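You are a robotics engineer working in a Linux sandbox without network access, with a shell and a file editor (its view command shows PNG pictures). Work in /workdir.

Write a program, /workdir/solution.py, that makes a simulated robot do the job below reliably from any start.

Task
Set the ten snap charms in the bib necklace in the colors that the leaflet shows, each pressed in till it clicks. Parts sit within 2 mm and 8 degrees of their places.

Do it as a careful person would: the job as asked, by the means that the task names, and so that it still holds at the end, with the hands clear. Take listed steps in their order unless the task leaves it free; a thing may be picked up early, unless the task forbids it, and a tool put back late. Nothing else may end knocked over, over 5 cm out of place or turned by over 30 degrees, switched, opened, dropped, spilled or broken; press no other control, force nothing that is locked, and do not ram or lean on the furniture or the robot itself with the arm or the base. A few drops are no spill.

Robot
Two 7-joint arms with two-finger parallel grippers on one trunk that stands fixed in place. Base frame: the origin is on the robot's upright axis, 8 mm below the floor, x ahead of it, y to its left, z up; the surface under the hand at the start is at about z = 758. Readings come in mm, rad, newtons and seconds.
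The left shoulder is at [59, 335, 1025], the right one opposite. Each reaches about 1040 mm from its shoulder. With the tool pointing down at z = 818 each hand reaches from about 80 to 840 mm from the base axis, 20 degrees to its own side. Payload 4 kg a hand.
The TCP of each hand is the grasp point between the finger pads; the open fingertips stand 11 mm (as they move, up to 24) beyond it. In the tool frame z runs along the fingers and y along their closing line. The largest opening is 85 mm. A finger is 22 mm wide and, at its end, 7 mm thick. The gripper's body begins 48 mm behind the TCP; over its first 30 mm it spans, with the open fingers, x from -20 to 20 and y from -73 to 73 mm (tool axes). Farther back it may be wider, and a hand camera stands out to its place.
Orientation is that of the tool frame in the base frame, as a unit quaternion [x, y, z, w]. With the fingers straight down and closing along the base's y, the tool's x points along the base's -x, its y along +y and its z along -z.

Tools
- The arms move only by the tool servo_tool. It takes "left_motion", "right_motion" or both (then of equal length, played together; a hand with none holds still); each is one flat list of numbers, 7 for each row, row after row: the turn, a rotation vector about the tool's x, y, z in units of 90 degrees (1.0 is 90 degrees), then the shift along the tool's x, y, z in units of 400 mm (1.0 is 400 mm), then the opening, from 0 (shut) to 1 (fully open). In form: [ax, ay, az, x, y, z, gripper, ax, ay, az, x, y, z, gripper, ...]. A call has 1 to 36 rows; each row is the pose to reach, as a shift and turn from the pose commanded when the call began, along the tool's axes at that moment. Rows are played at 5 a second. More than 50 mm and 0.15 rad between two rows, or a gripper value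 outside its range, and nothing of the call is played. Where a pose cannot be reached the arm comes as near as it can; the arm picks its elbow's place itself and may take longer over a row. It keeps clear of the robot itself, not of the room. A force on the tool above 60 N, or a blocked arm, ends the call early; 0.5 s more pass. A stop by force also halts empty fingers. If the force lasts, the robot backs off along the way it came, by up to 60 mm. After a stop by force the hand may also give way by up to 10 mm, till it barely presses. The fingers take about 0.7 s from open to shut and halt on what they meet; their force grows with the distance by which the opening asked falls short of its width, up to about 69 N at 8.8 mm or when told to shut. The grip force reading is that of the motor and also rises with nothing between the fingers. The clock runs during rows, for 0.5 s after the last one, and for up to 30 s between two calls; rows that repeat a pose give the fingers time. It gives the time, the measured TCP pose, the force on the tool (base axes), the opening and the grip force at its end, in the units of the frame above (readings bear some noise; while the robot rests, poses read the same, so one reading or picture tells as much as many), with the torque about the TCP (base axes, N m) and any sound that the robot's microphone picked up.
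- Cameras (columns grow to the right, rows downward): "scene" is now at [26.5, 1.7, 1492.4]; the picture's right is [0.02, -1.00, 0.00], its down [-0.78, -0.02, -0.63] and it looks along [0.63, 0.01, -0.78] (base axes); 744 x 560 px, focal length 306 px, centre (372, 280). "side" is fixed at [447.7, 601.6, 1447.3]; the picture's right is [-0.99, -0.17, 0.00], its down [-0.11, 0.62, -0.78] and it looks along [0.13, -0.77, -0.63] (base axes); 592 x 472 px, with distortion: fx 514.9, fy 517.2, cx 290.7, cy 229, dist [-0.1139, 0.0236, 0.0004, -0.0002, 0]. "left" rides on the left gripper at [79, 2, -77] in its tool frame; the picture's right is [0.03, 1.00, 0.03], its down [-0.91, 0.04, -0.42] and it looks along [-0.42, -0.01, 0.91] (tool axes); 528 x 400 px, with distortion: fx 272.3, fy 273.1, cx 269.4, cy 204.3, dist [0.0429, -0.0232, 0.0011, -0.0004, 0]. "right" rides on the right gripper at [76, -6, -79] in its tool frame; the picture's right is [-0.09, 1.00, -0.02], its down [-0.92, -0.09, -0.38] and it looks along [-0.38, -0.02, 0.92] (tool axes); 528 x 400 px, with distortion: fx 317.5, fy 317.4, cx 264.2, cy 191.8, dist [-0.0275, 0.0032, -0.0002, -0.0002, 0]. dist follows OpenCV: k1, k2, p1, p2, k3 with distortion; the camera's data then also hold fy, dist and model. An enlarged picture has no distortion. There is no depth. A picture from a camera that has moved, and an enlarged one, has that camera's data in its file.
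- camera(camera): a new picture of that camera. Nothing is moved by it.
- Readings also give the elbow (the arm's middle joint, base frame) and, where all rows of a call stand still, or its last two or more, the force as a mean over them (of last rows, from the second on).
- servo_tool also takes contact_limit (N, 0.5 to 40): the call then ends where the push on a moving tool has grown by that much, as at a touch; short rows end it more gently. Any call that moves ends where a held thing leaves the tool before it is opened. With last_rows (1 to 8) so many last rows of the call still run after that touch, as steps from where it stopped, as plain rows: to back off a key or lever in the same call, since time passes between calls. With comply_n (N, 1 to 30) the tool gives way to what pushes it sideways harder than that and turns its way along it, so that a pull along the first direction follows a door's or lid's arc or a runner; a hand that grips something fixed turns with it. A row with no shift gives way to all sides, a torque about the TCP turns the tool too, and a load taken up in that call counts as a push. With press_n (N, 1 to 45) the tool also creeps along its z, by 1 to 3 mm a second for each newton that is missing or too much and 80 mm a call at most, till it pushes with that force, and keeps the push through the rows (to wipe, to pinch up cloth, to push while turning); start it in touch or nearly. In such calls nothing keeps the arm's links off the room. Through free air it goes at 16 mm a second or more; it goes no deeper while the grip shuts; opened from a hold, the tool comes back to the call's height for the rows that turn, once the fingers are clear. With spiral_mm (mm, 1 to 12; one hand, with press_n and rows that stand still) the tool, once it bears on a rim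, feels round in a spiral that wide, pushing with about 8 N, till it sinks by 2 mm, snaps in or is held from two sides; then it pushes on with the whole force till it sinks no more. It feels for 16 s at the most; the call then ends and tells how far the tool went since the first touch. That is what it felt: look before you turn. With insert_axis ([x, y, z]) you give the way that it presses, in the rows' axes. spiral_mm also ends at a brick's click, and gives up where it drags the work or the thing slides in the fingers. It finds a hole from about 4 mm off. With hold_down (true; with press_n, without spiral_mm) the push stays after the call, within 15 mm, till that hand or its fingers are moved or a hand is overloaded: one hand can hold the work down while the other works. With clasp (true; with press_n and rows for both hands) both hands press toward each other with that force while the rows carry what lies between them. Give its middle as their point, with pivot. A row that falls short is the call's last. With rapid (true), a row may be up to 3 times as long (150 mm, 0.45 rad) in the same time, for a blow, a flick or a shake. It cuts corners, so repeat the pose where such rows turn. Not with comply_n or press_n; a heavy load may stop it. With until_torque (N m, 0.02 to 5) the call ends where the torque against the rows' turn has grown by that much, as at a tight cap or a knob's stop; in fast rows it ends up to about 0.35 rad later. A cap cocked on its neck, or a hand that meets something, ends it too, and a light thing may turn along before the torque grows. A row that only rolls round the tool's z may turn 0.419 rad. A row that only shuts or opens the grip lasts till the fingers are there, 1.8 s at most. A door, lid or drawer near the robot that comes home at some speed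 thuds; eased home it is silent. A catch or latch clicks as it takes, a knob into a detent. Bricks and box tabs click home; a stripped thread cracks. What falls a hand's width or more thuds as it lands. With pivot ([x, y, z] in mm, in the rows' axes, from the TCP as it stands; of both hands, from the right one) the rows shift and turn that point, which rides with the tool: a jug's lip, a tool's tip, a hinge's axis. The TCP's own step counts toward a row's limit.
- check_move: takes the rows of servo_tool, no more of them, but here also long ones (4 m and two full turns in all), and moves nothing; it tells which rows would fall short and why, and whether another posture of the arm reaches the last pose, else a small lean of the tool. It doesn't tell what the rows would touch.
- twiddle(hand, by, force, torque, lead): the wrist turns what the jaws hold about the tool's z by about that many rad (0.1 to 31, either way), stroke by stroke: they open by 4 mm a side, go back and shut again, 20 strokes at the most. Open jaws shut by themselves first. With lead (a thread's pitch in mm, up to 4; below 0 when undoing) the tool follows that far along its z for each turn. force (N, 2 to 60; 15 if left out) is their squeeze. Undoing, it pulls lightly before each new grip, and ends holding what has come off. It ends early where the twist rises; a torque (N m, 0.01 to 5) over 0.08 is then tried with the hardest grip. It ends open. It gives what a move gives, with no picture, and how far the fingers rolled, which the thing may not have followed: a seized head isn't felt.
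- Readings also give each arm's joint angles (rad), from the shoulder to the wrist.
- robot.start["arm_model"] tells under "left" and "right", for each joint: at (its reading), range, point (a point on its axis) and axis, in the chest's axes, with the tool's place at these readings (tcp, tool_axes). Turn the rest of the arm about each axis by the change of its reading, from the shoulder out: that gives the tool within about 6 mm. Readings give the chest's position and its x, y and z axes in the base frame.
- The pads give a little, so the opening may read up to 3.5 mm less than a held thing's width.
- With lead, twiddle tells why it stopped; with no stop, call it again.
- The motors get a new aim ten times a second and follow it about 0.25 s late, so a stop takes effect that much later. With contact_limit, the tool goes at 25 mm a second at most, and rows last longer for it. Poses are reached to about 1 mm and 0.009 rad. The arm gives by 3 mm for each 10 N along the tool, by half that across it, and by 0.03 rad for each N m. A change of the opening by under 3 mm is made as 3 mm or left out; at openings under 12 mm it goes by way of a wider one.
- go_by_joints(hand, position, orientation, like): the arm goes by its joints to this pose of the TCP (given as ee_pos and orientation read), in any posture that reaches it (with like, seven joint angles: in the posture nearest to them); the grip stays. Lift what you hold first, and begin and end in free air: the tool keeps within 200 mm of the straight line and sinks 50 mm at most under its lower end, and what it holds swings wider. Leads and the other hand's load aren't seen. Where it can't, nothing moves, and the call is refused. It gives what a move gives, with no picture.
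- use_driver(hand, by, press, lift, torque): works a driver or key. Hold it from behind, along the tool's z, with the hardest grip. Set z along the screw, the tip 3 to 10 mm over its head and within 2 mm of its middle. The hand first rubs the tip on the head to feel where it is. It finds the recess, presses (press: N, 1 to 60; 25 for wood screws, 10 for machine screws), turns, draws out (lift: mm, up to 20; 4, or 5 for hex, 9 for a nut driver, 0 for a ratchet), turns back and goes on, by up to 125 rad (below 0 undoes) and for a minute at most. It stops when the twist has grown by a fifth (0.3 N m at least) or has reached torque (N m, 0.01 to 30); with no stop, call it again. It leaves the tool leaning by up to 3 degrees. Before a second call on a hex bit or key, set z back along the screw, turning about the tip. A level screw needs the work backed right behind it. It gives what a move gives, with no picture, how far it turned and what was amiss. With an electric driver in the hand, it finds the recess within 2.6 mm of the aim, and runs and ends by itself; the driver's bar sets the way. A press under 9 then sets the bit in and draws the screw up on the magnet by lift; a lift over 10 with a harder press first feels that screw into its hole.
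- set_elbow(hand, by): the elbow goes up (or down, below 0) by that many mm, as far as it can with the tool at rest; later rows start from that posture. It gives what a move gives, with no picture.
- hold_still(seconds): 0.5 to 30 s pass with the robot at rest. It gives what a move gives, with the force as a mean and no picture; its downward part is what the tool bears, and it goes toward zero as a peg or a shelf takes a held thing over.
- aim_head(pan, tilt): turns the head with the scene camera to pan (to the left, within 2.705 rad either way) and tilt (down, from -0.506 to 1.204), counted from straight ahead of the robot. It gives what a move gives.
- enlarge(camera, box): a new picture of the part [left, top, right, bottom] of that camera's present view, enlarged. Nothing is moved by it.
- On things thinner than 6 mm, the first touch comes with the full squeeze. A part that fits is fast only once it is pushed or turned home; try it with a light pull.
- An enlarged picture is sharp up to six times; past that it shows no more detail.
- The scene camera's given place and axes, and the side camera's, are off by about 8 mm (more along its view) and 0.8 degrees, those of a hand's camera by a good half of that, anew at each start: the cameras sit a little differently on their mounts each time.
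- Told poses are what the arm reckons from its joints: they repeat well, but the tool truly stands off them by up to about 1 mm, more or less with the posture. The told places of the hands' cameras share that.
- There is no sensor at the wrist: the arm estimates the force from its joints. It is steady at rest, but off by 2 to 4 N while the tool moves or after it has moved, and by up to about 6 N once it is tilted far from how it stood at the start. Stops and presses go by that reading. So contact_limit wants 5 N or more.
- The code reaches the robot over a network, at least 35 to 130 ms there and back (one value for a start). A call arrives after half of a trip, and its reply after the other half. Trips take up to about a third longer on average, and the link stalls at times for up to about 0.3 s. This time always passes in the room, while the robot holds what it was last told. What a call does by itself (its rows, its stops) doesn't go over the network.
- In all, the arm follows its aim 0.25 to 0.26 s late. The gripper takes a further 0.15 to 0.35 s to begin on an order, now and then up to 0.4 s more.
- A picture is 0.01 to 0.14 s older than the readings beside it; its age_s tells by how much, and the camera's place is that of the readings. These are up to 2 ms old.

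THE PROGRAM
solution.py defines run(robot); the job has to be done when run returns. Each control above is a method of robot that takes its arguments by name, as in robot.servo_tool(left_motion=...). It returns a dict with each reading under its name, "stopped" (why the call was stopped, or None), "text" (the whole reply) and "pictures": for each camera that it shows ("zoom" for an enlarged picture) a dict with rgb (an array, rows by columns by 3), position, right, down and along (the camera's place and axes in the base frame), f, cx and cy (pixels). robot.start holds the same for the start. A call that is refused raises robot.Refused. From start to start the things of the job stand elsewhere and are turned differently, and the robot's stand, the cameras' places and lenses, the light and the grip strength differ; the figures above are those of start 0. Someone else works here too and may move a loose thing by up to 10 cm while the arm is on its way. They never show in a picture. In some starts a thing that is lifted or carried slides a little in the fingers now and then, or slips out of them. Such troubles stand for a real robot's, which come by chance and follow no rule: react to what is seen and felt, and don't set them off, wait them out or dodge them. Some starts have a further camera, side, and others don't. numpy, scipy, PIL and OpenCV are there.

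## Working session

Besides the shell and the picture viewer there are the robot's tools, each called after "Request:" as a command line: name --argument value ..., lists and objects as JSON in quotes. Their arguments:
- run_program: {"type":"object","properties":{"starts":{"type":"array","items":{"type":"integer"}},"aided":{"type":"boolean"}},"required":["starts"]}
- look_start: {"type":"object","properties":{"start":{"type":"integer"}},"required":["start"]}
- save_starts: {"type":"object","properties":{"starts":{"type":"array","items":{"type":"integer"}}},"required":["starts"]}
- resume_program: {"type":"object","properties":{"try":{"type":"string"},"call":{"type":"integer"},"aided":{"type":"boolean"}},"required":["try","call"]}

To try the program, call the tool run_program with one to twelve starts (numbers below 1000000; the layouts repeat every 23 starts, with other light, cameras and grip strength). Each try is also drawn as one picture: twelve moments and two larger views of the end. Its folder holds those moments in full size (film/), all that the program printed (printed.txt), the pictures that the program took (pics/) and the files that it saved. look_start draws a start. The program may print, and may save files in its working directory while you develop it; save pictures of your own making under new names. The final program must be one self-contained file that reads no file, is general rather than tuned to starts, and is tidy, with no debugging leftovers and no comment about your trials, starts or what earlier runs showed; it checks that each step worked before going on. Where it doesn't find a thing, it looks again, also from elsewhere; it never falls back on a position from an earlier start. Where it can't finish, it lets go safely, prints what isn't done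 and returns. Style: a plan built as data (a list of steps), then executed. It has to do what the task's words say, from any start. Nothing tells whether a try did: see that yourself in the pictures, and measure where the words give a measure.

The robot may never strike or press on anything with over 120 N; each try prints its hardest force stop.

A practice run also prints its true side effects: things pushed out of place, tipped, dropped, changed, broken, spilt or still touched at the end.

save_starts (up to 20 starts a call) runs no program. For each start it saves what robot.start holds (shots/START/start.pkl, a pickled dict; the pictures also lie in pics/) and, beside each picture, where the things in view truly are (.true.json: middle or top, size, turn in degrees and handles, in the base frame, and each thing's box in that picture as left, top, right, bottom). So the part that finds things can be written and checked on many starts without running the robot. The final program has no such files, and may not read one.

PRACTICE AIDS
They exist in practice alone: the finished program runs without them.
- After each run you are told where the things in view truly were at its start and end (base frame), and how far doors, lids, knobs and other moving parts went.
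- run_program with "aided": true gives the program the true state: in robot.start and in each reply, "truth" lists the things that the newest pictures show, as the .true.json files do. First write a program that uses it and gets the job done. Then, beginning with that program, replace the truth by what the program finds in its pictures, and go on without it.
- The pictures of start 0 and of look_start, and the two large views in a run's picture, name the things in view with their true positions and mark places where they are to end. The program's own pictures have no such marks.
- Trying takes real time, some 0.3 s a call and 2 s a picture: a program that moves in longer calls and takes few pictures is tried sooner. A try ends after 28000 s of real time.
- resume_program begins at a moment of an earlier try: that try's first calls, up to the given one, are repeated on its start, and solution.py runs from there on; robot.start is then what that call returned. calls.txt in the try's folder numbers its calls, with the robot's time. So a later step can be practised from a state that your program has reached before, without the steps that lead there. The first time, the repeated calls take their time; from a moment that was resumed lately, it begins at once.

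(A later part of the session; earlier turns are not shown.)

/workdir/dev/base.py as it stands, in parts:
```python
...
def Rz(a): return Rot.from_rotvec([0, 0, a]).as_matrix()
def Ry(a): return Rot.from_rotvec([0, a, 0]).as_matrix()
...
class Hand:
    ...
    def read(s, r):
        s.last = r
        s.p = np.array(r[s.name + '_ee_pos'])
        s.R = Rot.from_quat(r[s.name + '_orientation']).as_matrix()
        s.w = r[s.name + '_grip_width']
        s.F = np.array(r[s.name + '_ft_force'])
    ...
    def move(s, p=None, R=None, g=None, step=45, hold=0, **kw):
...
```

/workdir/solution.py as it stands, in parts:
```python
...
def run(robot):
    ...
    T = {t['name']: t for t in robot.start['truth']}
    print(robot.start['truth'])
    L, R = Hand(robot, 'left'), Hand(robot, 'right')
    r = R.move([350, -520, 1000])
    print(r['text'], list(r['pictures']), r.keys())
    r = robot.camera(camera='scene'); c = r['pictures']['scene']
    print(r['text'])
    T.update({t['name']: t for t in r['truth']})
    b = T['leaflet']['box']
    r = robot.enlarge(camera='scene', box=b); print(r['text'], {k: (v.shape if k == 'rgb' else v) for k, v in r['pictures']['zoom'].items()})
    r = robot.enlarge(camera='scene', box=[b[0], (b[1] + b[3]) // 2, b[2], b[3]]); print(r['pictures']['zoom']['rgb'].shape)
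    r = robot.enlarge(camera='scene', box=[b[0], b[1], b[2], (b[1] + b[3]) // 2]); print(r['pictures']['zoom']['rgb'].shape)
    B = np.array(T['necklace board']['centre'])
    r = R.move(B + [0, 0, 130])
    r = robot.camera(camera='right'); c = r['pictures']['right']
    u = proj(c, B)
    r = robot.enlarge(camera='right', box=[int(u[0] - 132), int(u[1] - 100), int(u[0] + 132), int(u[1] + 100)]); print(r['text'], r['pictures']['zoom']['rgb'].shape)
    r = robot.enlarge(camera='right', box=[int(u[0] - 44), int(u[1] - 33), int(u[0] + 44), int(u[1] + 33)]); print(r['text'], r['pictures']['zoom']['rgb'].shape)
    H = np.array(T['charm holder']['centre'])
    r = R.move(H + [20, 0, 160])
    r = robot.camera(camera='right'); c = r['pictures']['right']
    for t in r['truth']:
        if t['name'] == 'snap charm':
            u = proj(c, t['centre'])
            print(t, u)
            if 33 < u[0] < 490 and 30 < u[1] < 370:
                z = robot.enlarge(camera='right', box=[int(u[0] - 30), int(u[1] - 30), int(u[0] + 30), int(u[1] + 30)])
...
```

```bash
cd /workdir && ls -R runs/003_start2 | head -40; head -c 1500 runs/003_start2/printed.txt; cat runs/003_start2/calls.txt
```

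```text
runs/003_start2:
calls.txt
film
film.png
pics
printed.txt
solution.py

runs/003_start2/film:
00_0s.png
01_0s.png
02_0s.png
03_4s.png
04_4s.png
05_4s.png
06_4s.png
07_4s.png
08_4s.png
09_4s.png
10_4s.png
11_4s.png

runs/003_start2/pics:
000_left.json
000_left.png
000_right.json
000_right.png
000_scene.json
000_scene.png
000_side.json
000_side.png
002_scene.json
002_scene.png
/workdir/runs/003_start2 ['.link', 'solution.py', 'printed.txt', 'pics'] ['Refused', '__class__', '__copy__', '__deepcopy__', '__delattr__', '__dict__', '__dir__', '__doc__', '__eq__', '__firstlineno__', '__format__', '__ge__', '__getattr__', '__getattribute__', '__getstate__', '__gt__', '__hash__', '__init__', '__init_subclass__', '__le__', '__lt__', '__module__', '__ne__', '__new__', '__reduce__', '__reduce_ex__', '__repr__', '__setattr__', '__sizeof__', '__static_attributes__', '__str__', '__subclasshook__', '__weakref__', '_answer', '_n', 'start']
[{'name': 'necklace board', 'centre': [620.0, -130.0, 753.0], 'size': [177.0, 192.0, 25.0], 'yaw': 157.0, 'tilt': 0, 'foot_top_z': [741.0, 766.0]}, {'name': 'snap charm', 'centre': [589.0, 188.0, 748.0], 'size': [17.0, 17.0, 15.0], 'yaw': 16.0, 'tilt': 0, 'foot_top_z': [741.0, 756.0]}, {'name': 'snap charm', 'centre': [662.0, 129.0, 762.0], 'size': [17.0, 17.0, 15.0], 'yaw': -79.0, 'tilt': 0, 'foot_top_z': [755.0, 770.0]}, {'name': 'snap charm', 'centre': [637.0, 160.0, 761.0], 'size': [17.0, 17.0, 15.0], 'yaw': -162.0, 'tilt': 31, 'foot_top_z': [749.0, 772.0]}, {'name': 'snap charm', 'centre': [582.0, 230.0, 748.0], 'size': [17.0, 17.0, 15.0], 'yaw': 146.0, 'tilt': 0, 'foot_top_z': [741.0, 756.0]}, {'name': 'snap charm', 'centre': [539.0, 123.0, 761.0], 'size': [17.0, 17.0, 15.0], 'yaw': 157.0, 'tilt': 31, 'foot_top_z': [748.0, 773.0]}, {'name':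 'snap charm', 'centre': [545.0, 88.0, 761.0], 'size': [17.0, 17.0, 15.0], 'yaw': -81 4.2 s servo_tool
2 4.4 s camera
```

View /workdir/runs/003_start2/film.png

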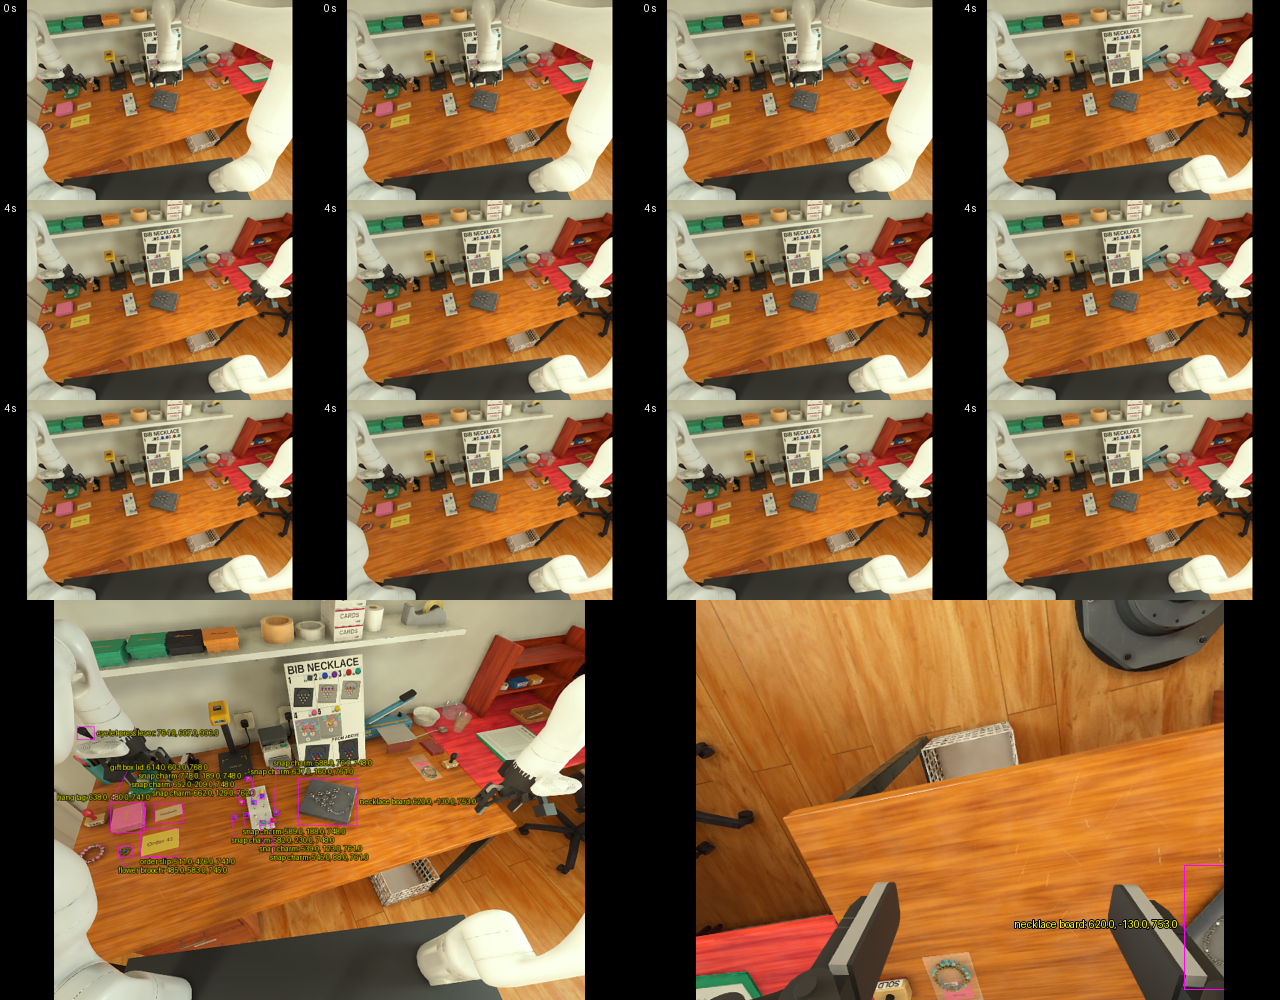

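```bash
cd /workdir && sed -i "s/b = T\['leaflet'\]\['box'\]/b = [315, 70, 445, 245]/; s/H = np.array(T\['charm holder'\]\['centre'\])/H = np.array([630., 130, 750])/" solution.py
```

```text
(no output)
```

Request:
run_program --starts '[2]' --aided true

```text
start 2: the program ran to its end; ended at 13 s after 21 calls; force stops 0; side effects: none; picture: runs/004_start2/film.png
truly, at the start (base frame, mm): necklace board middle [620.0, -130.0, 753.0], turned 157.0 degrees; snap charm middle [589.0, 188.0, 748.0], turned 16.0 degrees; snap charm middle [662.0, 129.0, 762.0], turned -79.0 degrees; snap charm middle [637.0, 160.0, 761.0], turned -162.0 degrees; snap charm middle [582.0, 230.0, 748.0], turned 146.0 degrees; snap charm middle [539.0, 123.0, 761.0], turned 157.0 degrees; snap charm middle [545.0, 88.0, 761.0], turned -86.0 degrees; snap charm middle [588.0, 76.0, 748.0], turned 114.0 degrees; snap charm middle [652.0, 209.0, 748.0], turned 113.0 degrees; snap charm middle [778.0, 189.0, 748.0], turned -34.0 degrees; snap charm middle [685.0, 131.0, 761.0], turned -101.0 degrees; order slip middle [511.0, 476.0, 741.0], turned -79.0 degrees; hang tag middle [638.0, 480.0, 741.0], turned -74.0 degrees; eyelet press lever middle [764.0, 607.0, 996.0], turned to -0.0 degrees (shut 0.0, open 50.0); flower brooch middle [485.0, 583.0, 745.0], turned -169.0 degrees; gift box lid middle [614.0, 603.0, 768.0], turned -166.0 degrees
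truly, at the end (base frame, mm): necklace board middle [620.0, -130.0, 753.0], turned 157.0 degrees; snap charm middle [589.0, 188.0, 748.0], turned 16.0 degrees; snap charm middle [662.0, 129.0, 762.0], turned -79.0 degrees; snap charm middle [637.0, 160.0, 761.0], turned -162.0 degrees; snap charm middle [582.0, 230.0, 748.0], turned 146.0 degrees; snap charm middle [539.0, 123.0, 761.0], turned 157.0 degrees; snap charm middle [545.0, 88.0, 761.0], turned -86.0 degrees; snap charm middle [588.0, 76.0, 748.0], turned 114.0 degrees; snap charm middle [652.0, 209.0, 748.0], turned 113.0 degrees; snap charm middle [778.0, 189.0, 748.0], turned -34.0 degrees; snap charm middle [685.0, 131.0, 761.0], turned -101.0 degrees; charm holder middle [618.0, 140.0, 750.0], turned -79.0 degrees; label printer power button middle [865.0, 97.0, 828.0], slid to -0.0 (shut 0.0, open 2.0); label printer print button middle [878.0, 30.0, 828.0], slid to -0.0 (shut 0.0, open 2.0); label printer middle [890.0, 66.0, 783.0], turned -79.0 degrees; label printer lid middle [944.0, 77.0, 838.0], turned to -0.0 degrees (shut 0.0, open 100.0)
truly, parts that move: eyelet press lever turns from 0 (shut) to 50 (open) degrees: -0 at the start, -0 to -0 on the way, -0 at the end; label printer print button slides from 0 (shut) to 2 (open) mm: -0 at the start, -0 to -0 on the way, -0 at the end; label printer power button slides from 0 (shut) to 2 (open) mm: -0 at the start, -0 to -0 on the way, -0 at the end; label printer lid turns from 0 (shut) to 100 (open) degrees: -0 at the start, -0 to -0 on the way, -0 at the end
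ped', 'text', '6.71 times; it has an f, cx and cy of its own', 'truth', 'pictures'])
{'name': 'snap charm', 'centre': [662.0, 129.0, 762.0], 'size': [17.0, 17.0, 15.0], 'yaw': -79.0, 'tilt': 0, 'foot_top_z': [755.0, 770.0]} [356.1731913  212.86071951]
dict_keys(['stopped', 'text', '6.67 times; it has an f, cx and cy of its own', 'truth', 'pictures'])
{'name': 'snap charm', 'centre': [637.0, 160.0, 761.0], 'size': [17.0, 17.0, 15.0], 'yaw': -162.0, 'tilt': 31, 'foot_top_z': [749.0, 772.0]} [395.73283669 185.24617082]
dict_keys(['stopped', 'text', '6.68 times; it has an f, cx and cy of its own', 'truth', 'pictures'])
{'name': 'snap charm', 'centre': [582.0, 230.0, 748.0], 'size': [17.0, 17.0, 15.0], 'yaw': 146.0, 'tilt': 0, 'foot_top_z': [741.0, 756.0]} [489.37408383 113.67272694]
dict_keys(['stopped', 'text', '6.73 times; it has an f, cx and cy of its own', 'truth', 'pictures'])
{'name': 'snap charm', 'centre': [539.0, 123.0, 761.0], 'size': [17.0, 17.0, 15.0], 'yaw': 157.0, 'tilt': 31, 'foot_top_z': [748.0, 773.0]} [361.46734047  56.35362767]
dict_keys(['stopped', 'text', '6.76 times; it has an f, cx and cy of its own', 'truth', 'pictures'])
{'name': 'snap charm', 'centre': [545.0, 88.0, 761.0], 'size': [17.0, 17.0, 15.0], 'yaw': -86.0, 'tilt': 0, 'foot_top_z': [753.0, 768.0]} [312.1132796  67.2748055]
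dict_keys(['stopped', 'text', '6.76 times; it has an f, cx and cy of its own', 'truth', 'pictures'])
{'name': 'snap charm', 'centre': [588.0, 76.0, 748.0], 'size': [17.0, 17.0, 15.0], 'yaw': 114.0, 'tilt': 0, 'foot_top_z': [741.0, 756.0]} [295.4027724  125.64676898]
dict_keys(['stopped', 'text', '6.69 times; it has an f, cx and cy of its own', 'truth', 'pictures'])
{'name': 'snap charm', 'centre': [652.0, 209.0, 748.0], 'size': [17.0, 17.0, 15.0], 'yaw': 113.0, 'tilt': 0, 'foot_top_z': [741.0, 756.0]} [444.35127564 195.76511863]
dict_keys(['stopped', 'text', '6.70 times; it has an f, cx and cy of its own', 'truth', 'pictures'])
{'name': 'snap charm', 'centre': [778.0, 189.0, 748.0], 'size': [17.0, 17.0, 15.0], 'yaw': -34.0, 'tilt': 180, 'foot_top_z': [741.0, 756.0]} [401.28715033 305.47349154]
dict_keys(['stopped', 'text', '6.72 times; it has an f, cx and cy of its own', 'truth', 'pictures'])
{'name': 'snap charm', 'centre': [685.0, 131.0, 761.0], 'size': [17.0, 17.0, 15.0], 'yaw': -101.0, 'tilt': 31, 'foot_top_z': [748.0, 773.0]} [356.08816202 235.26322364]
dict_keys(['stopped', 'text', '6.67 times; it has an f, cx and cy of its own', 'truth', 'pictures'])
```

```bash
cd /workdir/runs/004_start2 && ls pics; cat calls.txt; grep -v "^{'name\|^\[{" printed.txt | cut -c1-600 | tail -32 | head -22; cat pics/003*.json
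```

```text
000_left.json
000_left.png
000_right.json
000_right.png
000_scene.json
000_scene.png
000_side.json
000_side.png
002_scene.json
002_scene.png
003_zoom.json
003_zoom.png
004_zoom.json
004_zoom.png
005_zoom.json
005_zoom.png
007_right.json
007_right.png
008_zoom.json
008_zoom.png
009_zoom.json
009_zoom.png
012_right.json
012_right.png
013_zoom.json
013_zoom.png
014_zoom.json
014_zoom.png
015_zoom.json
015_zoom.png
016_zoom.json
016_zoom.png
017_zoom.json
017_zoom.png
018_zoom.json
018_zoom.png
019_zoom.json
019_zoom.png
020_zoom.json
020_zoom.png
021_zoom.json
021_zoom.png
022_zoom.json
022_zoom.png
1 4.2 s servo_tool
2 4.4 s camera
3 4.5 s enlarge
4 4.7 s enlarge
5 4.8 s enlarge
6 8.4 s servo_tool
7 8.5 s camera
8 8.7 s enlarge
9 8.8 s enlarge
10 11.8 s servo_tool
11 12.0 s camera
12 12.1 s enlarge
13 12.2 s enlarge
14 12.4 s enlarge
15 12.5 s enlarge
16 12.6 s enlarge
17 12.8 s enlarge
18 12.9 s enlarge
19 13.1 s enlarge
20 13.2 s enlarge
21 13.3 s enlarge
left_joint angles: [0.539, 0.463, 0.965, 1.466, -0.38, 1.407, -2.704]
left_elbow: [229.0, 237.8, 1398.9]
right_ee_pos: [349.4, -519.4, 1000.4]
right_orientation: [-0.001, 1.0, 0.001, -0.001]
right_ft_force: [-1.0, -1.1, -1.0]
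right_ft_torque: [0.02, 0.2, -0.19]
right_grip_width: 85.3
right_finger_force: 0.2
right_joint angles: [-1.583, 0.567, -1.517, 1.829, 0.585, 1.326, 3.061]
right_elbow: [46.0, -549.8, 1382.9]
right joints allow a turn about the tool's z of: [6.283, -0.698]
chest position: [-0.0, -0.0, 1024.9]
chest axes: [[1.0, 0.0, 0.0], [0.0, 1.0, 0.0], [0.0, 0.0, 1.0]]
head pan, tilt: [-0.108, 0.894] [] dict_keys(['stopped', 'text', 'time', 'left_ee_pos', 'left_orientation', 'left_ft_force', 'left_ft_torque', 'left_grip_width', 'left_finger_force', 'left_joint angles', 'left_elbow', 'right_ee_pos', 'right_orientation', 'right_ft_force', 'right_ft_torque', 'right_grip_width', 'right_finger_force', 'right_joint angles', 'right_elbow', "right joints allow a turn about the tool's z of", 'chest position', 'chest axes', 'head pan, tilt', 'truth', 'pictures'])
taken
3.20 times; it has an f, cx and cy of its own {'position': array([  30. ,   -9.5, 1487. ]), 'right': array([-0.1084, -0.9941,  0.    ]), 'down': array([-0.7749,  0.0845, -0.6264]), 'along': array([ 0.6227, -0.0679, -0.7795]), 'f': 1115.9, 'cx': 346.4, 'cy': 672.0, 'age_s': 0.033, 'rgb': (560, 744, 3)}
(560, 744, 3)
(560, 744, 3)
right move [ 620. -130.  883.] -> [ 619.3 -131.1  883.2] ang err [0. 0. 0.] F [-0.7  0.8 -1. ] w 85.3 0.0 stopped None t 8.4 q [-0.049, 0.995, -0.937, 1.138, 0.764, 1.347, 2.342]
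2.00 times; it has an f, cx and cy of its own (399, 528, 3)
6.01 times; it has an f, cx and cy of its own (399, 528, 3)
right move [650. 130. 910.] -> [642.9  77.4 904.1] ang err [ 0.002 -0.004 -0.   ] F [-1.2 -2.   0.1] w 85.3 0.0 stopped None t 11.8 q [0.607, 1.318, -0.827, 0.021, 0.824, 1.808, 2.52]
{"position": [30.0, -9.5, 1487.0], "right": [-0.1084, -0.9941, 0.0], "down": [-0.7749, 0.0845, -0.6264], "along": [0.6227, -0.0679, -0.7795], "f": 1115.9, "cx": 346.4, "cy": 672.0, "age_s": 0.033}
```

View /workdir/runs/004_start2/pics/003_zoom.png

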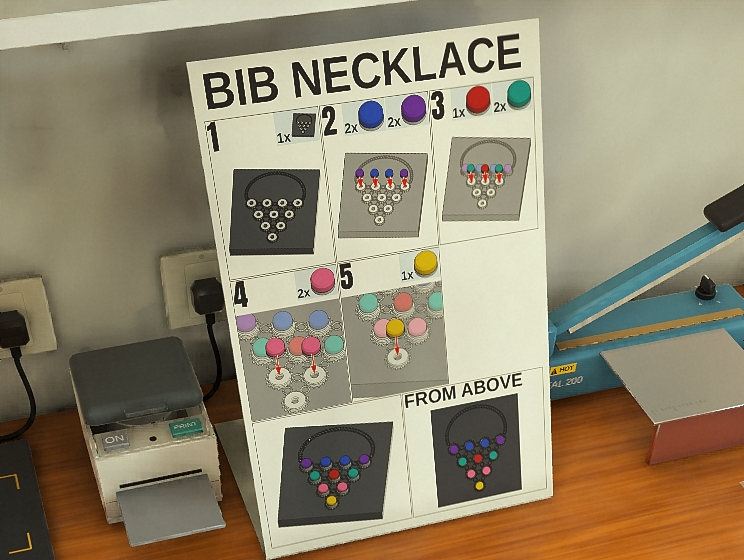

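View /workdir/runs/004_start2/pics/004_zoom.png

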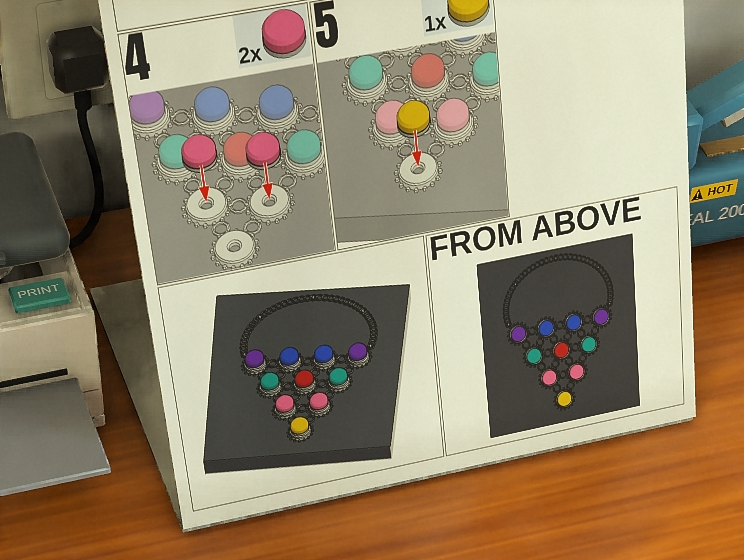

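```bash
cd /workdir && cat > dev/mont.py <<'E'
import sys
from PIL import Image, ImageDraw
def mont(out, files, cols=3, w=None, label=True):
    ims=[Image.open(f).convert('RGB') if isinstance(f,str) else Image.fromarray(f) for f in files]
    if w: ims=[im.resize((w,int(im.size[1]*w/im.size[0])),Image.LANCZOS) for im in ims]
    W=max(i.size[0] for i in ims); H=max(i.size[1] for i in ims)
    M=Image.new('RGB',(W*cols,H*((len(ims)+cols-1)//cols)))
    for k,im in enumerate(ims):
        if label and isinstance(files[k],str): ImageDraw.Draw(im).text((3,3),'/'.join(files[k].split('/')[-3::2]),fill=(255,255,0))
        M.paste(im,(k%cols*W,k//cols*H))
    M.save(out)
if __name__=='__main__':
    mont(sys.argv[1],sys.argv[4:],int(sys.argv[2]),int(sys.argv[3]) or None)
E
P=runs/004_start2/pics; python3 dev/mont.py view/a.png 2 0 $P/007_right.png $P/008_zoom.png $P/009_zoom.png $P/012_right.png;  python3 dev/mont.py view/b.png 4 400 $P/01[3-9]_zoom.png $P/02?_zoom.png
```

```text
(no output)
```

View /workdir/view/a.png

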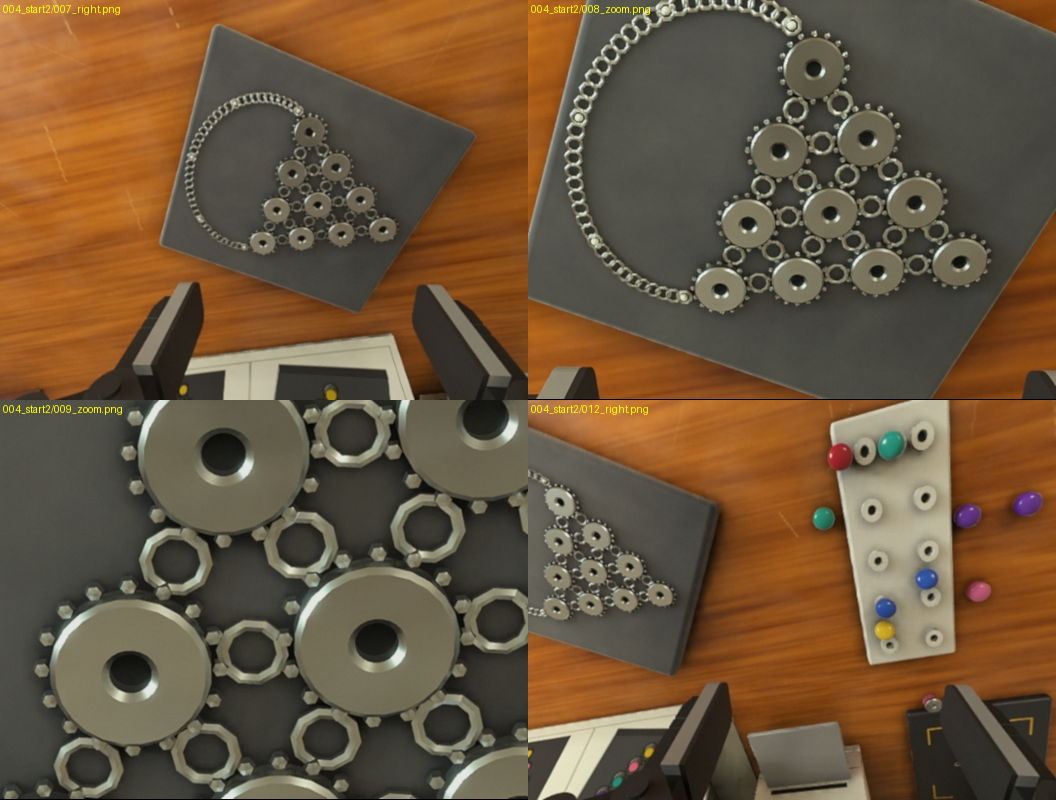

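View /workdir/view/b.png

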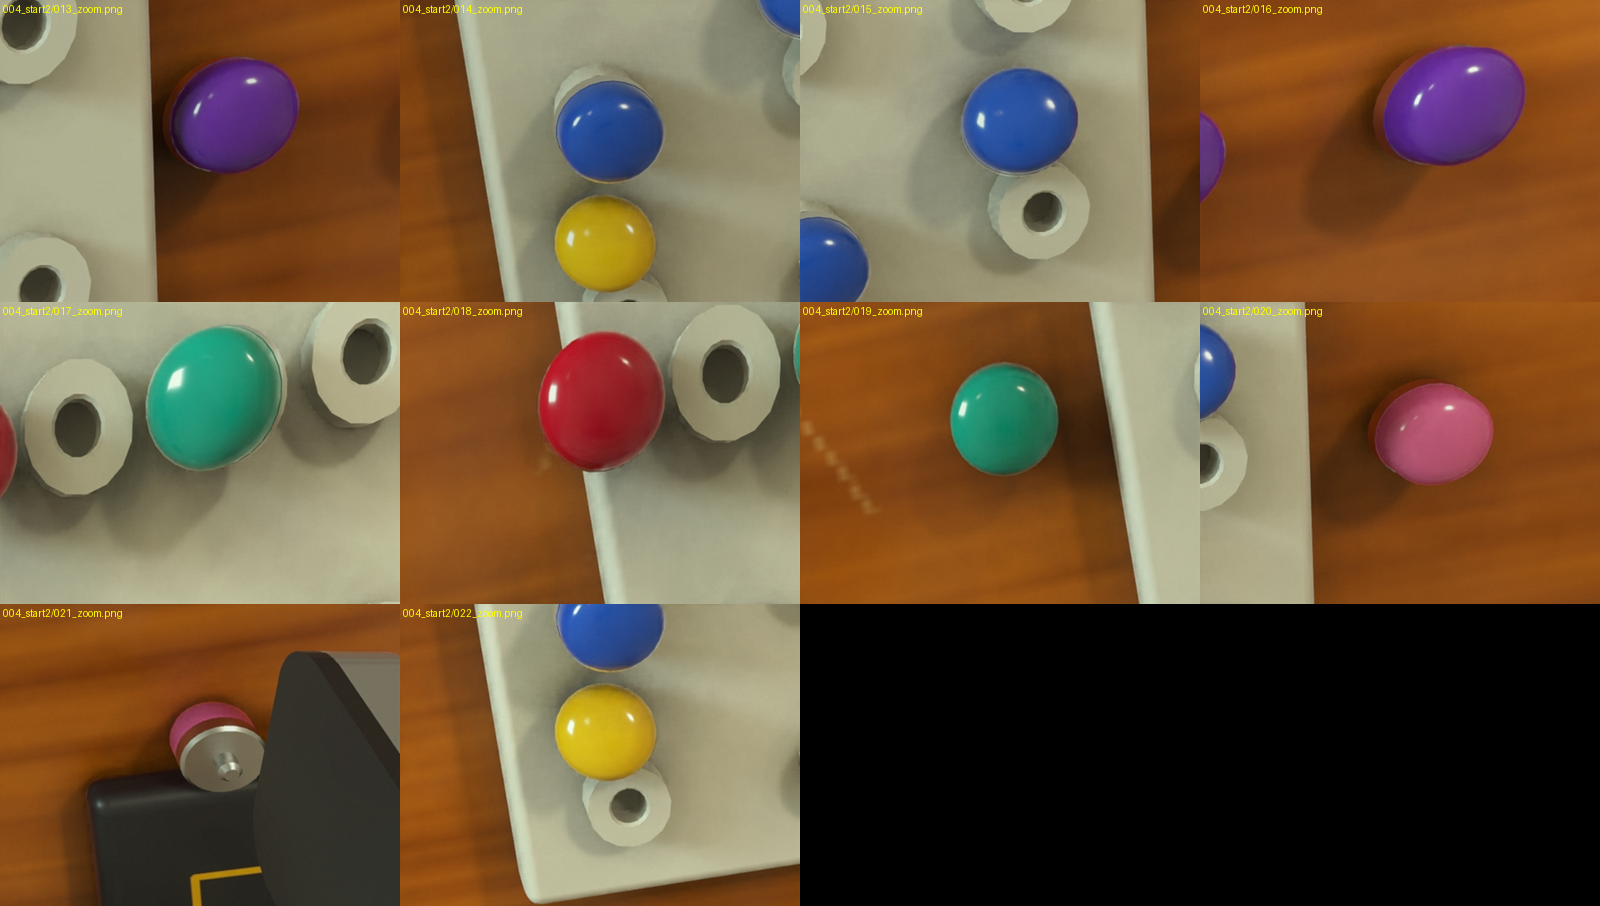

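```bash
cd /workdir && cat >> dev/base.py <<'E'

def proj(c, P):
    d = np.array(P) - c['position']
    return np.array([c['cx'] + c['f'] * (d @ c['right']) / (d @ c['along']), c['cy'] + c['f'] * (d @ c['down']) / (d @ c['along'])])

def lean(yaw, pitch):
    """tool pointing toward azimuth yaw, leaning by pitch, camera on top"""
    return Rz(math.radians(yaw)) @ Ry(-math.radians(pitch)) @ np.diag([1., -1, -1])

def zoom(robot, cam, c, P, half):
    u = proj(c, P)
    return robot.enlarge(camera=cam, box=[int(u[0] - half*4/3), int(u[1] - half), int(u[0] + half*4/3), int(u[1] + half)])
E
cat dev/base.py > solution.py; cat >> solution.py <<'E'

def run(robot):
    L, R = Hand(robot, 'left'), Hand(robot, 'right')
    r = L.move([480, 250, 950], lean(-20, 30), g=0.35)
    robot.camera(camera='left')
    r = R.move([450, -200, 1000], lean(20, 30), g=0.35)
    r = L.move([500, 120, 870], lean(0, 0), g=0.25)
    r = R.move([480, -100, 880], lean(90, 90), g=1)
    c = robot.camera(camera='right')['pictures']['right']
    zoom(robot, 'right', c, L.p + [30, 0, 60], 100)
    zoom(robot, 'right', c, L.p, 40)
    r = L.move([500, 120, 870], lean(-90, 0), g=0.25)
    c = robot.camera(camera='right')['pictures']['right']
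    zoom(robot, 'right', c, L.p + [0, 0, 60], 100)
    zoom(robot, 'right', c, L.p, 40)
    L.move([480, 300, 950], lean(-20, 30), g=1)
    r = R.move([450, -300, 1000], lean(20, 30), g=1)
    r = L.move([520, 260, 790], lean(-20, 70), g=1)
    c = robot.camera(camera='left')['pictures']['left']
    for t in r['truth']:
        if t['name'] == 'snap charm':
            try: zoom(robot, 'left', c, t['centre'], 33)
            except robot.Refused as e: print(e)
E
```

```text
(no output)
```

Request:
run_program --starts '[2]' --aided true

```text
start 2: the program crashed; ended at 14 s after 7 calls; force stops 0; side effects: none; picture: runs/005_start2/film.png
truly, at the start (base frame, mm): necklace board middle [620.0, -130.0, 753.0], turned 157.0 degrees; snap charm middle [589.0, 188.0, 748.0], turned 16.0 degrees; snap charm middle [662.0, 129.0, 762.0], turned -79.0 degrees; snap charm middle [637.0, 160.0, 761.0], turned -162.0 degrees; snap charm middle [582.0, 230.0, 748.0], turned 146.0 degrees; snap charm middle [539.0, 123.0, 761.0], turned 157.0 degrees; snap charm middle [545.0, 88.0, 761.0], turned -86.0 degrees; snap charm middle [588.0, 76.0, 748.0], turned 114.0 degrees; snap charm middle [652.0, 209.0, 748.0], turned 113.0 degrees; snap charm middle [778.0, 189.0, 748.0], turned -34.0 degrees; snap charm middle [685.0, 131.0, 761.0], turned -101.0 degrees; order slip middle [511.0, 476.0, 741.0], turned -79.0 degrees; hang tag middle [638.0, 480.0, 741.0], turned -74.0 degrees; eyelet press lever middle [764.0, 607.0, 996.0], turned to -0.0 degrees (shut 0.0, open 50.0); flower brooch middle [485.0, 583.0, 745.0], turned -169.0 degrees; gift box lid middle [614.0, 603.0, 768.0], turned -166.0 degrees
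truly, at the end (base frame, mm): necklace board middle [620.0, -130.0, 753.0], turned 157.0 degrees; snap charm middle [589.0, 188.0, 748.0], turned 16.0 degrees; snap charm middle [662.0, 129.0, 762.0], turned -79.0 degrees; snap charm middle [637.0, 160.0, 761.0], turned -162.0 degrees; snap charm middle [582.0, 230.0, 748.0], turned 146.0 degrees; snap charm middle [539.0, 123.0, 761.0], turned 157.0 degrees; snap charm middle [545.0, 88.0, 761.0], turned -86.0 degrees; snap charm middle [588.0, 76.0, 748.0], turned 114.0 degrees; snap charm middle [652.0, 209.0, 748.0], turned 113.0 degrees; snap charm middle [778.0, 189.0, 748.0], turned -34.0 degrees; snap charm middle [685.0, 131.0, 761.0], turned -101.0 degrees; order slip middle [511.0, 476.0, 741.0], turned -79.0 degrees; flower brooch middle [485.0, 583.0, 745.0], turned -169.0 degrees; charm holder middle [618.0, 140.0, 750.0], turned -79.0 degrees; hang tag middle [638.0, 480.0, 741.0], turned -74.0 degrees; gift box lid middle [614.0, 603.0, 768.0], turned -166.0 degrees
truly, parts that move: eyelet press lever turns from 0 (shut) to 50 (open) degrees: -0 at the start, -0 to -0 on the way, -0 at the end
left move [480. 250. 950.] -> [ 499.7  318.9 1002.3] ang err [ 0.4483 -0.0806 -1.6408] F [0.6 1.6 0.9] w 29.9 0.0 stopped None t 2.5 q [0.661, 1.079, 1.972, 1.71, -1.21, 2.049, -3.058]
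right move [ 450. -200. 1000.] -> [ 450.1 -199.6 1000.8] ang err [-0.0008  0.0015  0.0026] F [-1.5 -1.1  0.4] w 29.9 0.0 stopped None t 7.5 q [0.145, -0.003, -0.155, 2.169, -0.056, 0.456, 0.093]
left move [500. 120. 870.] -> [406.2 333.2 888.5] ang err [ 0.4289 -0.0908 -1.6612] F [0.8 0.5 1.2] w 20.9 0.1 stopped None t 9.2 q [0.853, 1.648, 2.512, 2.396, -1.244, 2.049, -3.06]
right move [ 480. -100.  880.] -> [479.4 -99.7 880.1] ang err [ 0. -0.  0.] F [-0.1 -3.3 -1.2] w 85.3 0.1 stopped None t 13.9 q [-0.367, 1.194, -0.253, 1.84, -1.265, 1.382, 2.962]
Traceback (most recent call last):
  File "solution.py", line 65, in run
    zoom(robot, 'right', c, L.p + [30, 0, 60], 100)
    ~~~~^^^^^^^^^^^^^^^^^^^^^^^^^^^^^^^^^^^^^^^^^^^
  File "solution.py", line 55, in zoom
    return robot.enlarge(camera=cam, box=[int(u[0] - half*4/3), int(u[1] - half), int(u[0] + half*4/3), int(u[1] + half)])
           ~~~~~~~~~~~~~^^^^^^^^^^^^^^^^^^^^^^^^^^^^^^^^^^^^^^^^^^^^^^^^^^^^^^^^^^^^^^^^^^^^^^^^^^^^^^^^^^^^^^^^^^^^^^^^^^
Refused: -1 is not a number from 0 to 400
```

```bash
cd /workdir && cat >> dev/base.py <<'E'

def zoom(robot, cam, c, P, half):
    u = proj(c, P)
    h, w = c['rgb'].shape[:2]
    hx = half * 4 / 3
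    x, y = np.clip(u[0], hx, w - hx), np.clip(u[1], half, h - half)
    return robot.enlarge(camera=cam, box=[int(x - hx), int(y - half), int(x + hx), int(y + half)])

def skew(a): return np.array([[0, -a[2], a[1]], [a[2], 0, -a[0]], [-a[1], a[0], 0.]])

class Kin:
    def __init__(s, start, side):
        m = start['arm_model'][side]
        o, A = np.array(start['chest position']), np.array(start['chest axes']).T
        s.at = np.array(m['at']); s.lo, s.hi = np.array(m['range']).T
        s.pt = o + np.array(m['point']) @ A.T
        ax = np.array(m['axis']) @ A.T
        s.ax = ax / np.linalg.norm(ax, axis=1, keepdims=True)
        s.K = np.array([skew(a) for a in s.ax]); s.K2 = s.K @ s.K
        s.tcp = o + A @ m['tcp']; s.R0 = Rot.from_matrix(A @ np.array(m['tool_axes']).T).as_matrix()
    def fk(s, q):
        n = len(q); R = np.tile(np.eye(3), (n, 1, 1)); p = np.tile(s.pt[0], (n, 1))
        pts, axs = [], []
        nxt = np.vstack([s.pt[1:], s.tcp])
        for j in range(7):
            pts.append(p); axs.append(R @ s.ax[j])
            a = (q[:, j] - s.at[j])[:, None, None]
            R = R @ (np.eye(3) + np.sin(a) * s.K[j] + (1 - np.cos(a)) * s.K2[j])
            p = p + R @ (nxt[j] - s.pt[j])
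        return p, R @ s.R0, np.stack(pts, 1), np.stack(axs, 1)
    def ik(s, P, RR, q, iters=60):
        q = np.array(q, float)
        mid, half = (s.lo + s.hi) / 2, (s.hi - s.lo) / 2
        for it in range(iters):
            p, R, pts, axs = s.fk(q)
            e = np.hstack([(P - p) / 300, Rot.from_matrix(RR @ R.transpose(0, 2, 1)).as_rotvec()])
            J = np.concatenate([np.cross(axs, p[:, None] - pts) / 300, axs], 2).transpose(0, 2, 1)
            Ji = J.transpose(0, 2, 1) @ np.linalg.inv(J @ J.transpose(0, 2, 1) + 0.003 * np.eye(6))
            b = -0.3 * ((q - mid) / half) ** 3 * (it < iters - 10)
            dq = (Ji @ (e - (J @ b[..., None])[..., 0])[..., None])[..., 0] + b
            dq *= np.minimum(1, 0.4 / np.abs(dq).max(1, keepdims=True).clip(1e-9))
            q = np.clip(q + dq, s.lo + .05, s.hi - .05)
        return q, np.linalg.norm(e, axis=1)

def jump(h, p, R):
    k = Kin(h.robot.start, h.name)
    q, e = k.ik(np.array([p], float), np.array([R]), [[0, .6, 0, 1.4, 0, .8, 0]])
    r = h.robot.go_by_joints(hand=h.name, position=[float(v) for v in p], orientation=list(Rot.from_matrix(R).as_quat()), like=list(q[0]))
    h.read(r); h.cp, h.cR = np.array(p, float), R
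    print(h.name, 'jump', p, '->', h.p, np.round(q[0], 2), r[h.name + '_joint angles'], e, r['stopped'], r['time'])
    return r
E
cat dev/base.py > solution.py; cat >> solution.py <<'E'

def run(robot):
    L, R = Hand(robot, 'left'), Hand(robot, 'right')
    r = jump(L, [480, 250, 950], lean(-20, 30)); print(r['text'])
    L.move(g=0.35)
    robot.camera(camera='left')
    r = R.move([450, -200, 1000], lean(20, 30), g=0.35)
    r = L.move([500, 120, 870], lean(0, 0), g=0.25)
    r = R.move([480, -100, 900], lean(90, 90), g=1)
    c = robot.camera(camera='right')['pictures']['right']
    zoom(robot, 'right', c, L.p + [30, 0, 60], 100)
    zoom(robot, 'right', c, L.p, 40)
    r = L.move([500, 120, 870], lean(-90, 0), g=0.25)
    c = robot.camera(camera='right')['pictures']['right']
    zoom(robot, 'right', c, L.p + [0, 0, 60], 100)
    zoom(robot, 'right', c, L.p, 40)
    L.move([480, 300, 950], lean(-20, 30), g=1)
    r = R.move([450, -300, 1000], lean(20, 30), g=1)
    r = L.move([520, 260, 790], lean(-20, 70), g=1)
    c = robot.camera(camera='left')['pictures']['left']
    for t in r['truth']:
        if t['name'] == 'snap charm':
            try: zoom(robot, 'left', c, t['centre'], 33)
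            except robot.Refused as e: print(e)
E
```

```text
(no output)
```

Request:
run_program --starts '[2]' --aided true

```text
start 2: the program ran to its end; ended at 38 s after 27 calls; force stops 0; side effects: none; picture: runs/006_start2/film.png
truly, at the start (base frame, mm): necklace board middle [620.0, -130.0, 753.0], turned 157.0 degrees; snap charm middle [589.0, 188.0, 748.0], turned 16.0 degrees; snap charm middle [662.0, 129.0, 762.0], turned -79.0 degrees; snap charm middle [637.0, 160.0, 761.0], turned -162.0 degrees; snap charm middle [582.0, 230.0, 748.0], turned 146.0 degrees; snap charm middle [539.0, 123.0, 761.0], turned 157.0 degrees; snap charm middle [545.0, 88.0, 761.0], turned -86.0 degrees; snap charm middle [588.0, 76.0, 748.0], turned 114.0 degrees; snap charm middle [652.0, 209.0, 748.0], turned 113.0 degrees; snap charm middle [778.0, 189.0, 748.0], turned -34.0 degrees; snap charm middle [685.0, 131.0, 761.0], turned -101.0 degrees; order slip middle [511.0, 476.0, 741.0], turned -79.0 degrees; hang tag middle [638.0, 480.0, 741.0], turned -74.0 degrees; eyelet press lever middle [764.0, 607.0, 996.0], turned to -0.0 degrees (shut 0.0, open 50.0); flower brooch middle [485.0, 583.0, 745.0], turned -169.0 degrees; gift box lid middle [614.0, 603.0, 768.0], turned -166.0 degrees
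truly, at the end (base frame, mm): necklace board middle [620.0, -130.0, 753.0], turned 157.0 degrees; snap charm middle [589.0, 188.0, 748.0], turned 16.0 degrees; snap charm middle [662.0, 129.0, 762.0], turned -79.0 degrees; snap charm middle [637.0, 160.0, 761.0], turned -162.0 degrees; snap charm middle [582.0, 230.0, 748.0], turned 146.0 degrees; snap charm middle [539.0, 123.0, 761.0], turned 157.0 degrees; snap charm middle [545.0, 88.0, 761.0], turned -86.0 degrees; snap charm middle [588.0, 76.0, 748.0], turned 114.0 degrees; snap charm middle [652.0, 209.0, 748.0], turned 113.0 degrees; snap charm middle [778.0, 189.0, 748.0], turned -34.0 degrees; snap charm middle [685.0, 131.0, 761.0], turned -101.0 degrees; charm holder middle [618.0, 140.0, 750.0], turned -79.0 degrees; order slip middle [511.0, 476.0, 741.0], turned -79.0 degrees; hang tag middle [638.0, 480.0, 741.0], turned -74.0 degrees; flower brooch middle [485.0, 583.0, 745.0], turned -169.0 degrees; gift box lid middle [614.0, 603.0, 768.0], turned -166.0 degrees
truly, parts that move: eyelet press lever turns from 0 (shut) to 50 (open) degrees: -0 at the start, -0 to -0 on the way, -0 at the end; seal embosser handle turns from 0 (shut) to 18 (open) degrees: -0 at the start, -0 to -0 on the way, -0 at the end; label printer power button slides from 0 (shut) to 2 (open) mm: -0 at the start, -0 to -0 on the way, -0 at the end; label printer print button slides from 0 (shut) to 2 (open) mm: -0 at the start, -0 to -0 on the way, -0 at the end
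left jump [480, 250, 950] -> [480.  250.2 949.8] [-0.28  0.16 -0.42  2.22 -0.2   0.27  0.41] [-0.227, 0.152, -0.354, 2.22, -0.25, 0.279, 0.461] [1.10444259e-11] None 9.8
time: 9.8
left_ee_pos: [480.0, 250.2, 949.8]
left_orientation: [0.952, -0.167, 0.254, 0.046]
left_ft_force: [0.3, 0.5, 0.7]
left_ft_torque: [-0.03, 0.0, -0.15]
left_grip_width: 85.3
left_finger_force: 0.0
left_joint angles: [-0.227, 0.152, -0.354, 2.22, -0.25, 0.279, 0.461]
left_elbow: [118.0, 348.7, 1441.0]
right_ee_pos: [449.7, -95.3, 1085.1]
right_orientation: [-0.001, 1.0, -0.001, -0.001]
right_ft_force: [-0.5, -0.9, -1.3]
right_ft_torque: [0.16, -0.05, -0.02]
right_grip_width: 85.3
right_finger_force: 0.1
right_joint angles: [0.288, 0.374, -0.386, 1.299, 0.138, 1.497, 2.482]
right_elbow: [207.1, -292.8, 1416.9]
chest position: [-0.0, -0.0, 1024.9]
chest axes: [[1.0, 0.0, 0.0], [0.0, 1.0, 0.0], [0.0, 0.0, 1.0]]
head pan, tilt: [-0.108, 0.894]
left move [480. 250. 950.] -> [480.  250.1 949.6] ang err [-0.0017  0.0044  0.0009] F [0.3 0.5 0.7] w 29.9 0.1 stopped None t 11.4 q [-0.227, 0.152, -0.354, 2.22, -0.25, 0.281, 0.461]
right move [ 450. -200. 1000.] -> [ 450.  -199.5 1000.1] ang err [ 0.0017 -0.004  -0.0034] F [-1.1 -1.4 -0.5] w 30.4 0.0 stopped None t 16.4 q [0.147, -0.003, -0.154, 2.176, -0.056, 0.443, 0.087]
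left move [500. 120. 870.] -> [499.6 120.2 869.6] ang err [ 0.     0.004 -0.002] F [0.3 2.  0.3] w 20.9 0.1 stopped None t 18.7 q [0.475, 0.602, 0.051, 1.625, -0.037, 0.916, -0.41]
right move [ 480. -100.  900.] -> [ 479.4 -100.   900.5] ang err [-0.003 -0.003  0.001] F [ 1.6 -2.5  0.2] w 84.7 0.0 stopped None t 23.4 q [-0.37, 1.14, -0.258, 1.864, -1.272, 1.384, 2.936]
left move [500. 120. 870.] -> [500.4 119.8 870.5] ang err [ 0.0014 -0.0014  0.0028] F [ 0.2  2.8 -0.5] w 20.9 0.1 stopped None t 26.8 q [0.209, 0.639, -0.37, 1.614, 0.272, 0.937, 0.894]
left move [480. 300. 950.] -> [479.3 300.4 949.6] ang err [0.0018 0.0018 0.002 ] F [1.1 1.  1.2] w 85.3 0.0 stopped None t 29.9 q [-0.457, 0.154, -0.415, 2.222, -0.442, 0.325, 0.796]
right move [ 450. -300. 1000.] -> [ 450.3 -300.  1000.5] ang err [-0.0033 -0.0009 -0.0023] F [-0.9  0.2  1.6] w 84.7 0.1 stopped None t 33.8 q [-0.209, -0.031, -0.11, 2.199, -0.44, 0.534, 0.777]
left move [520. 260. 790.] -> [497.5 282.4 880.9] ang err [0.131  0.3732 0.0018] F [-0.7  0.7  1.5] w 85.3 0.1 stopped None t 36.1 q [-0.922, 0.845, -1.176, 2.532, -0.524, -0.721, 1.14]
```

```bash
cd /workdir; P=runs/006_start2/pics; ls $P/*.png | tr '\n' ' '; F=($(ls $P/*.png | grep -v /000_)); python3 dev/mont.py view/a.png 3 0 ${F[@]:0:8};  python3 dev/mont.py view/b.png 4 400 ${F[@]:8}
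```

```text
runs/006_start2/pics/000_left.png runs/006_start2/pics/000_right.png runs/006_start2/pics/000_scene.png runs/006_start2/pics/000_side.png runs/006_start2/pics/004_left.png runs/006_start2/pics/010_right.png runs/006_start2/pics/011_zoom.png runs/006_start2/pics/012_zoom.png runs/006_start2/pics/014_right.png runs/006_start2/pics/015_zoom.png runs/006_start2/pics/016_zoom.png runs/006_start2/pics/022_left.png runs/006_start2/pics/023_zoom.png runs/006_start2/pics/024_zoom.png runs/006_start2/pics/025_zoom.png runs/006_start2/pics/026_zoom.png runs/006_start2/pics/027_zoom.png runs/006_start2/pics/028_zoom.png runs/006_start2/pics/029_zoom.png runs/006_start2/pics/030_zoom.png runs/006_start2/pics/031_zoom.png runs/006_start2/pics/032_zoom.png 
```

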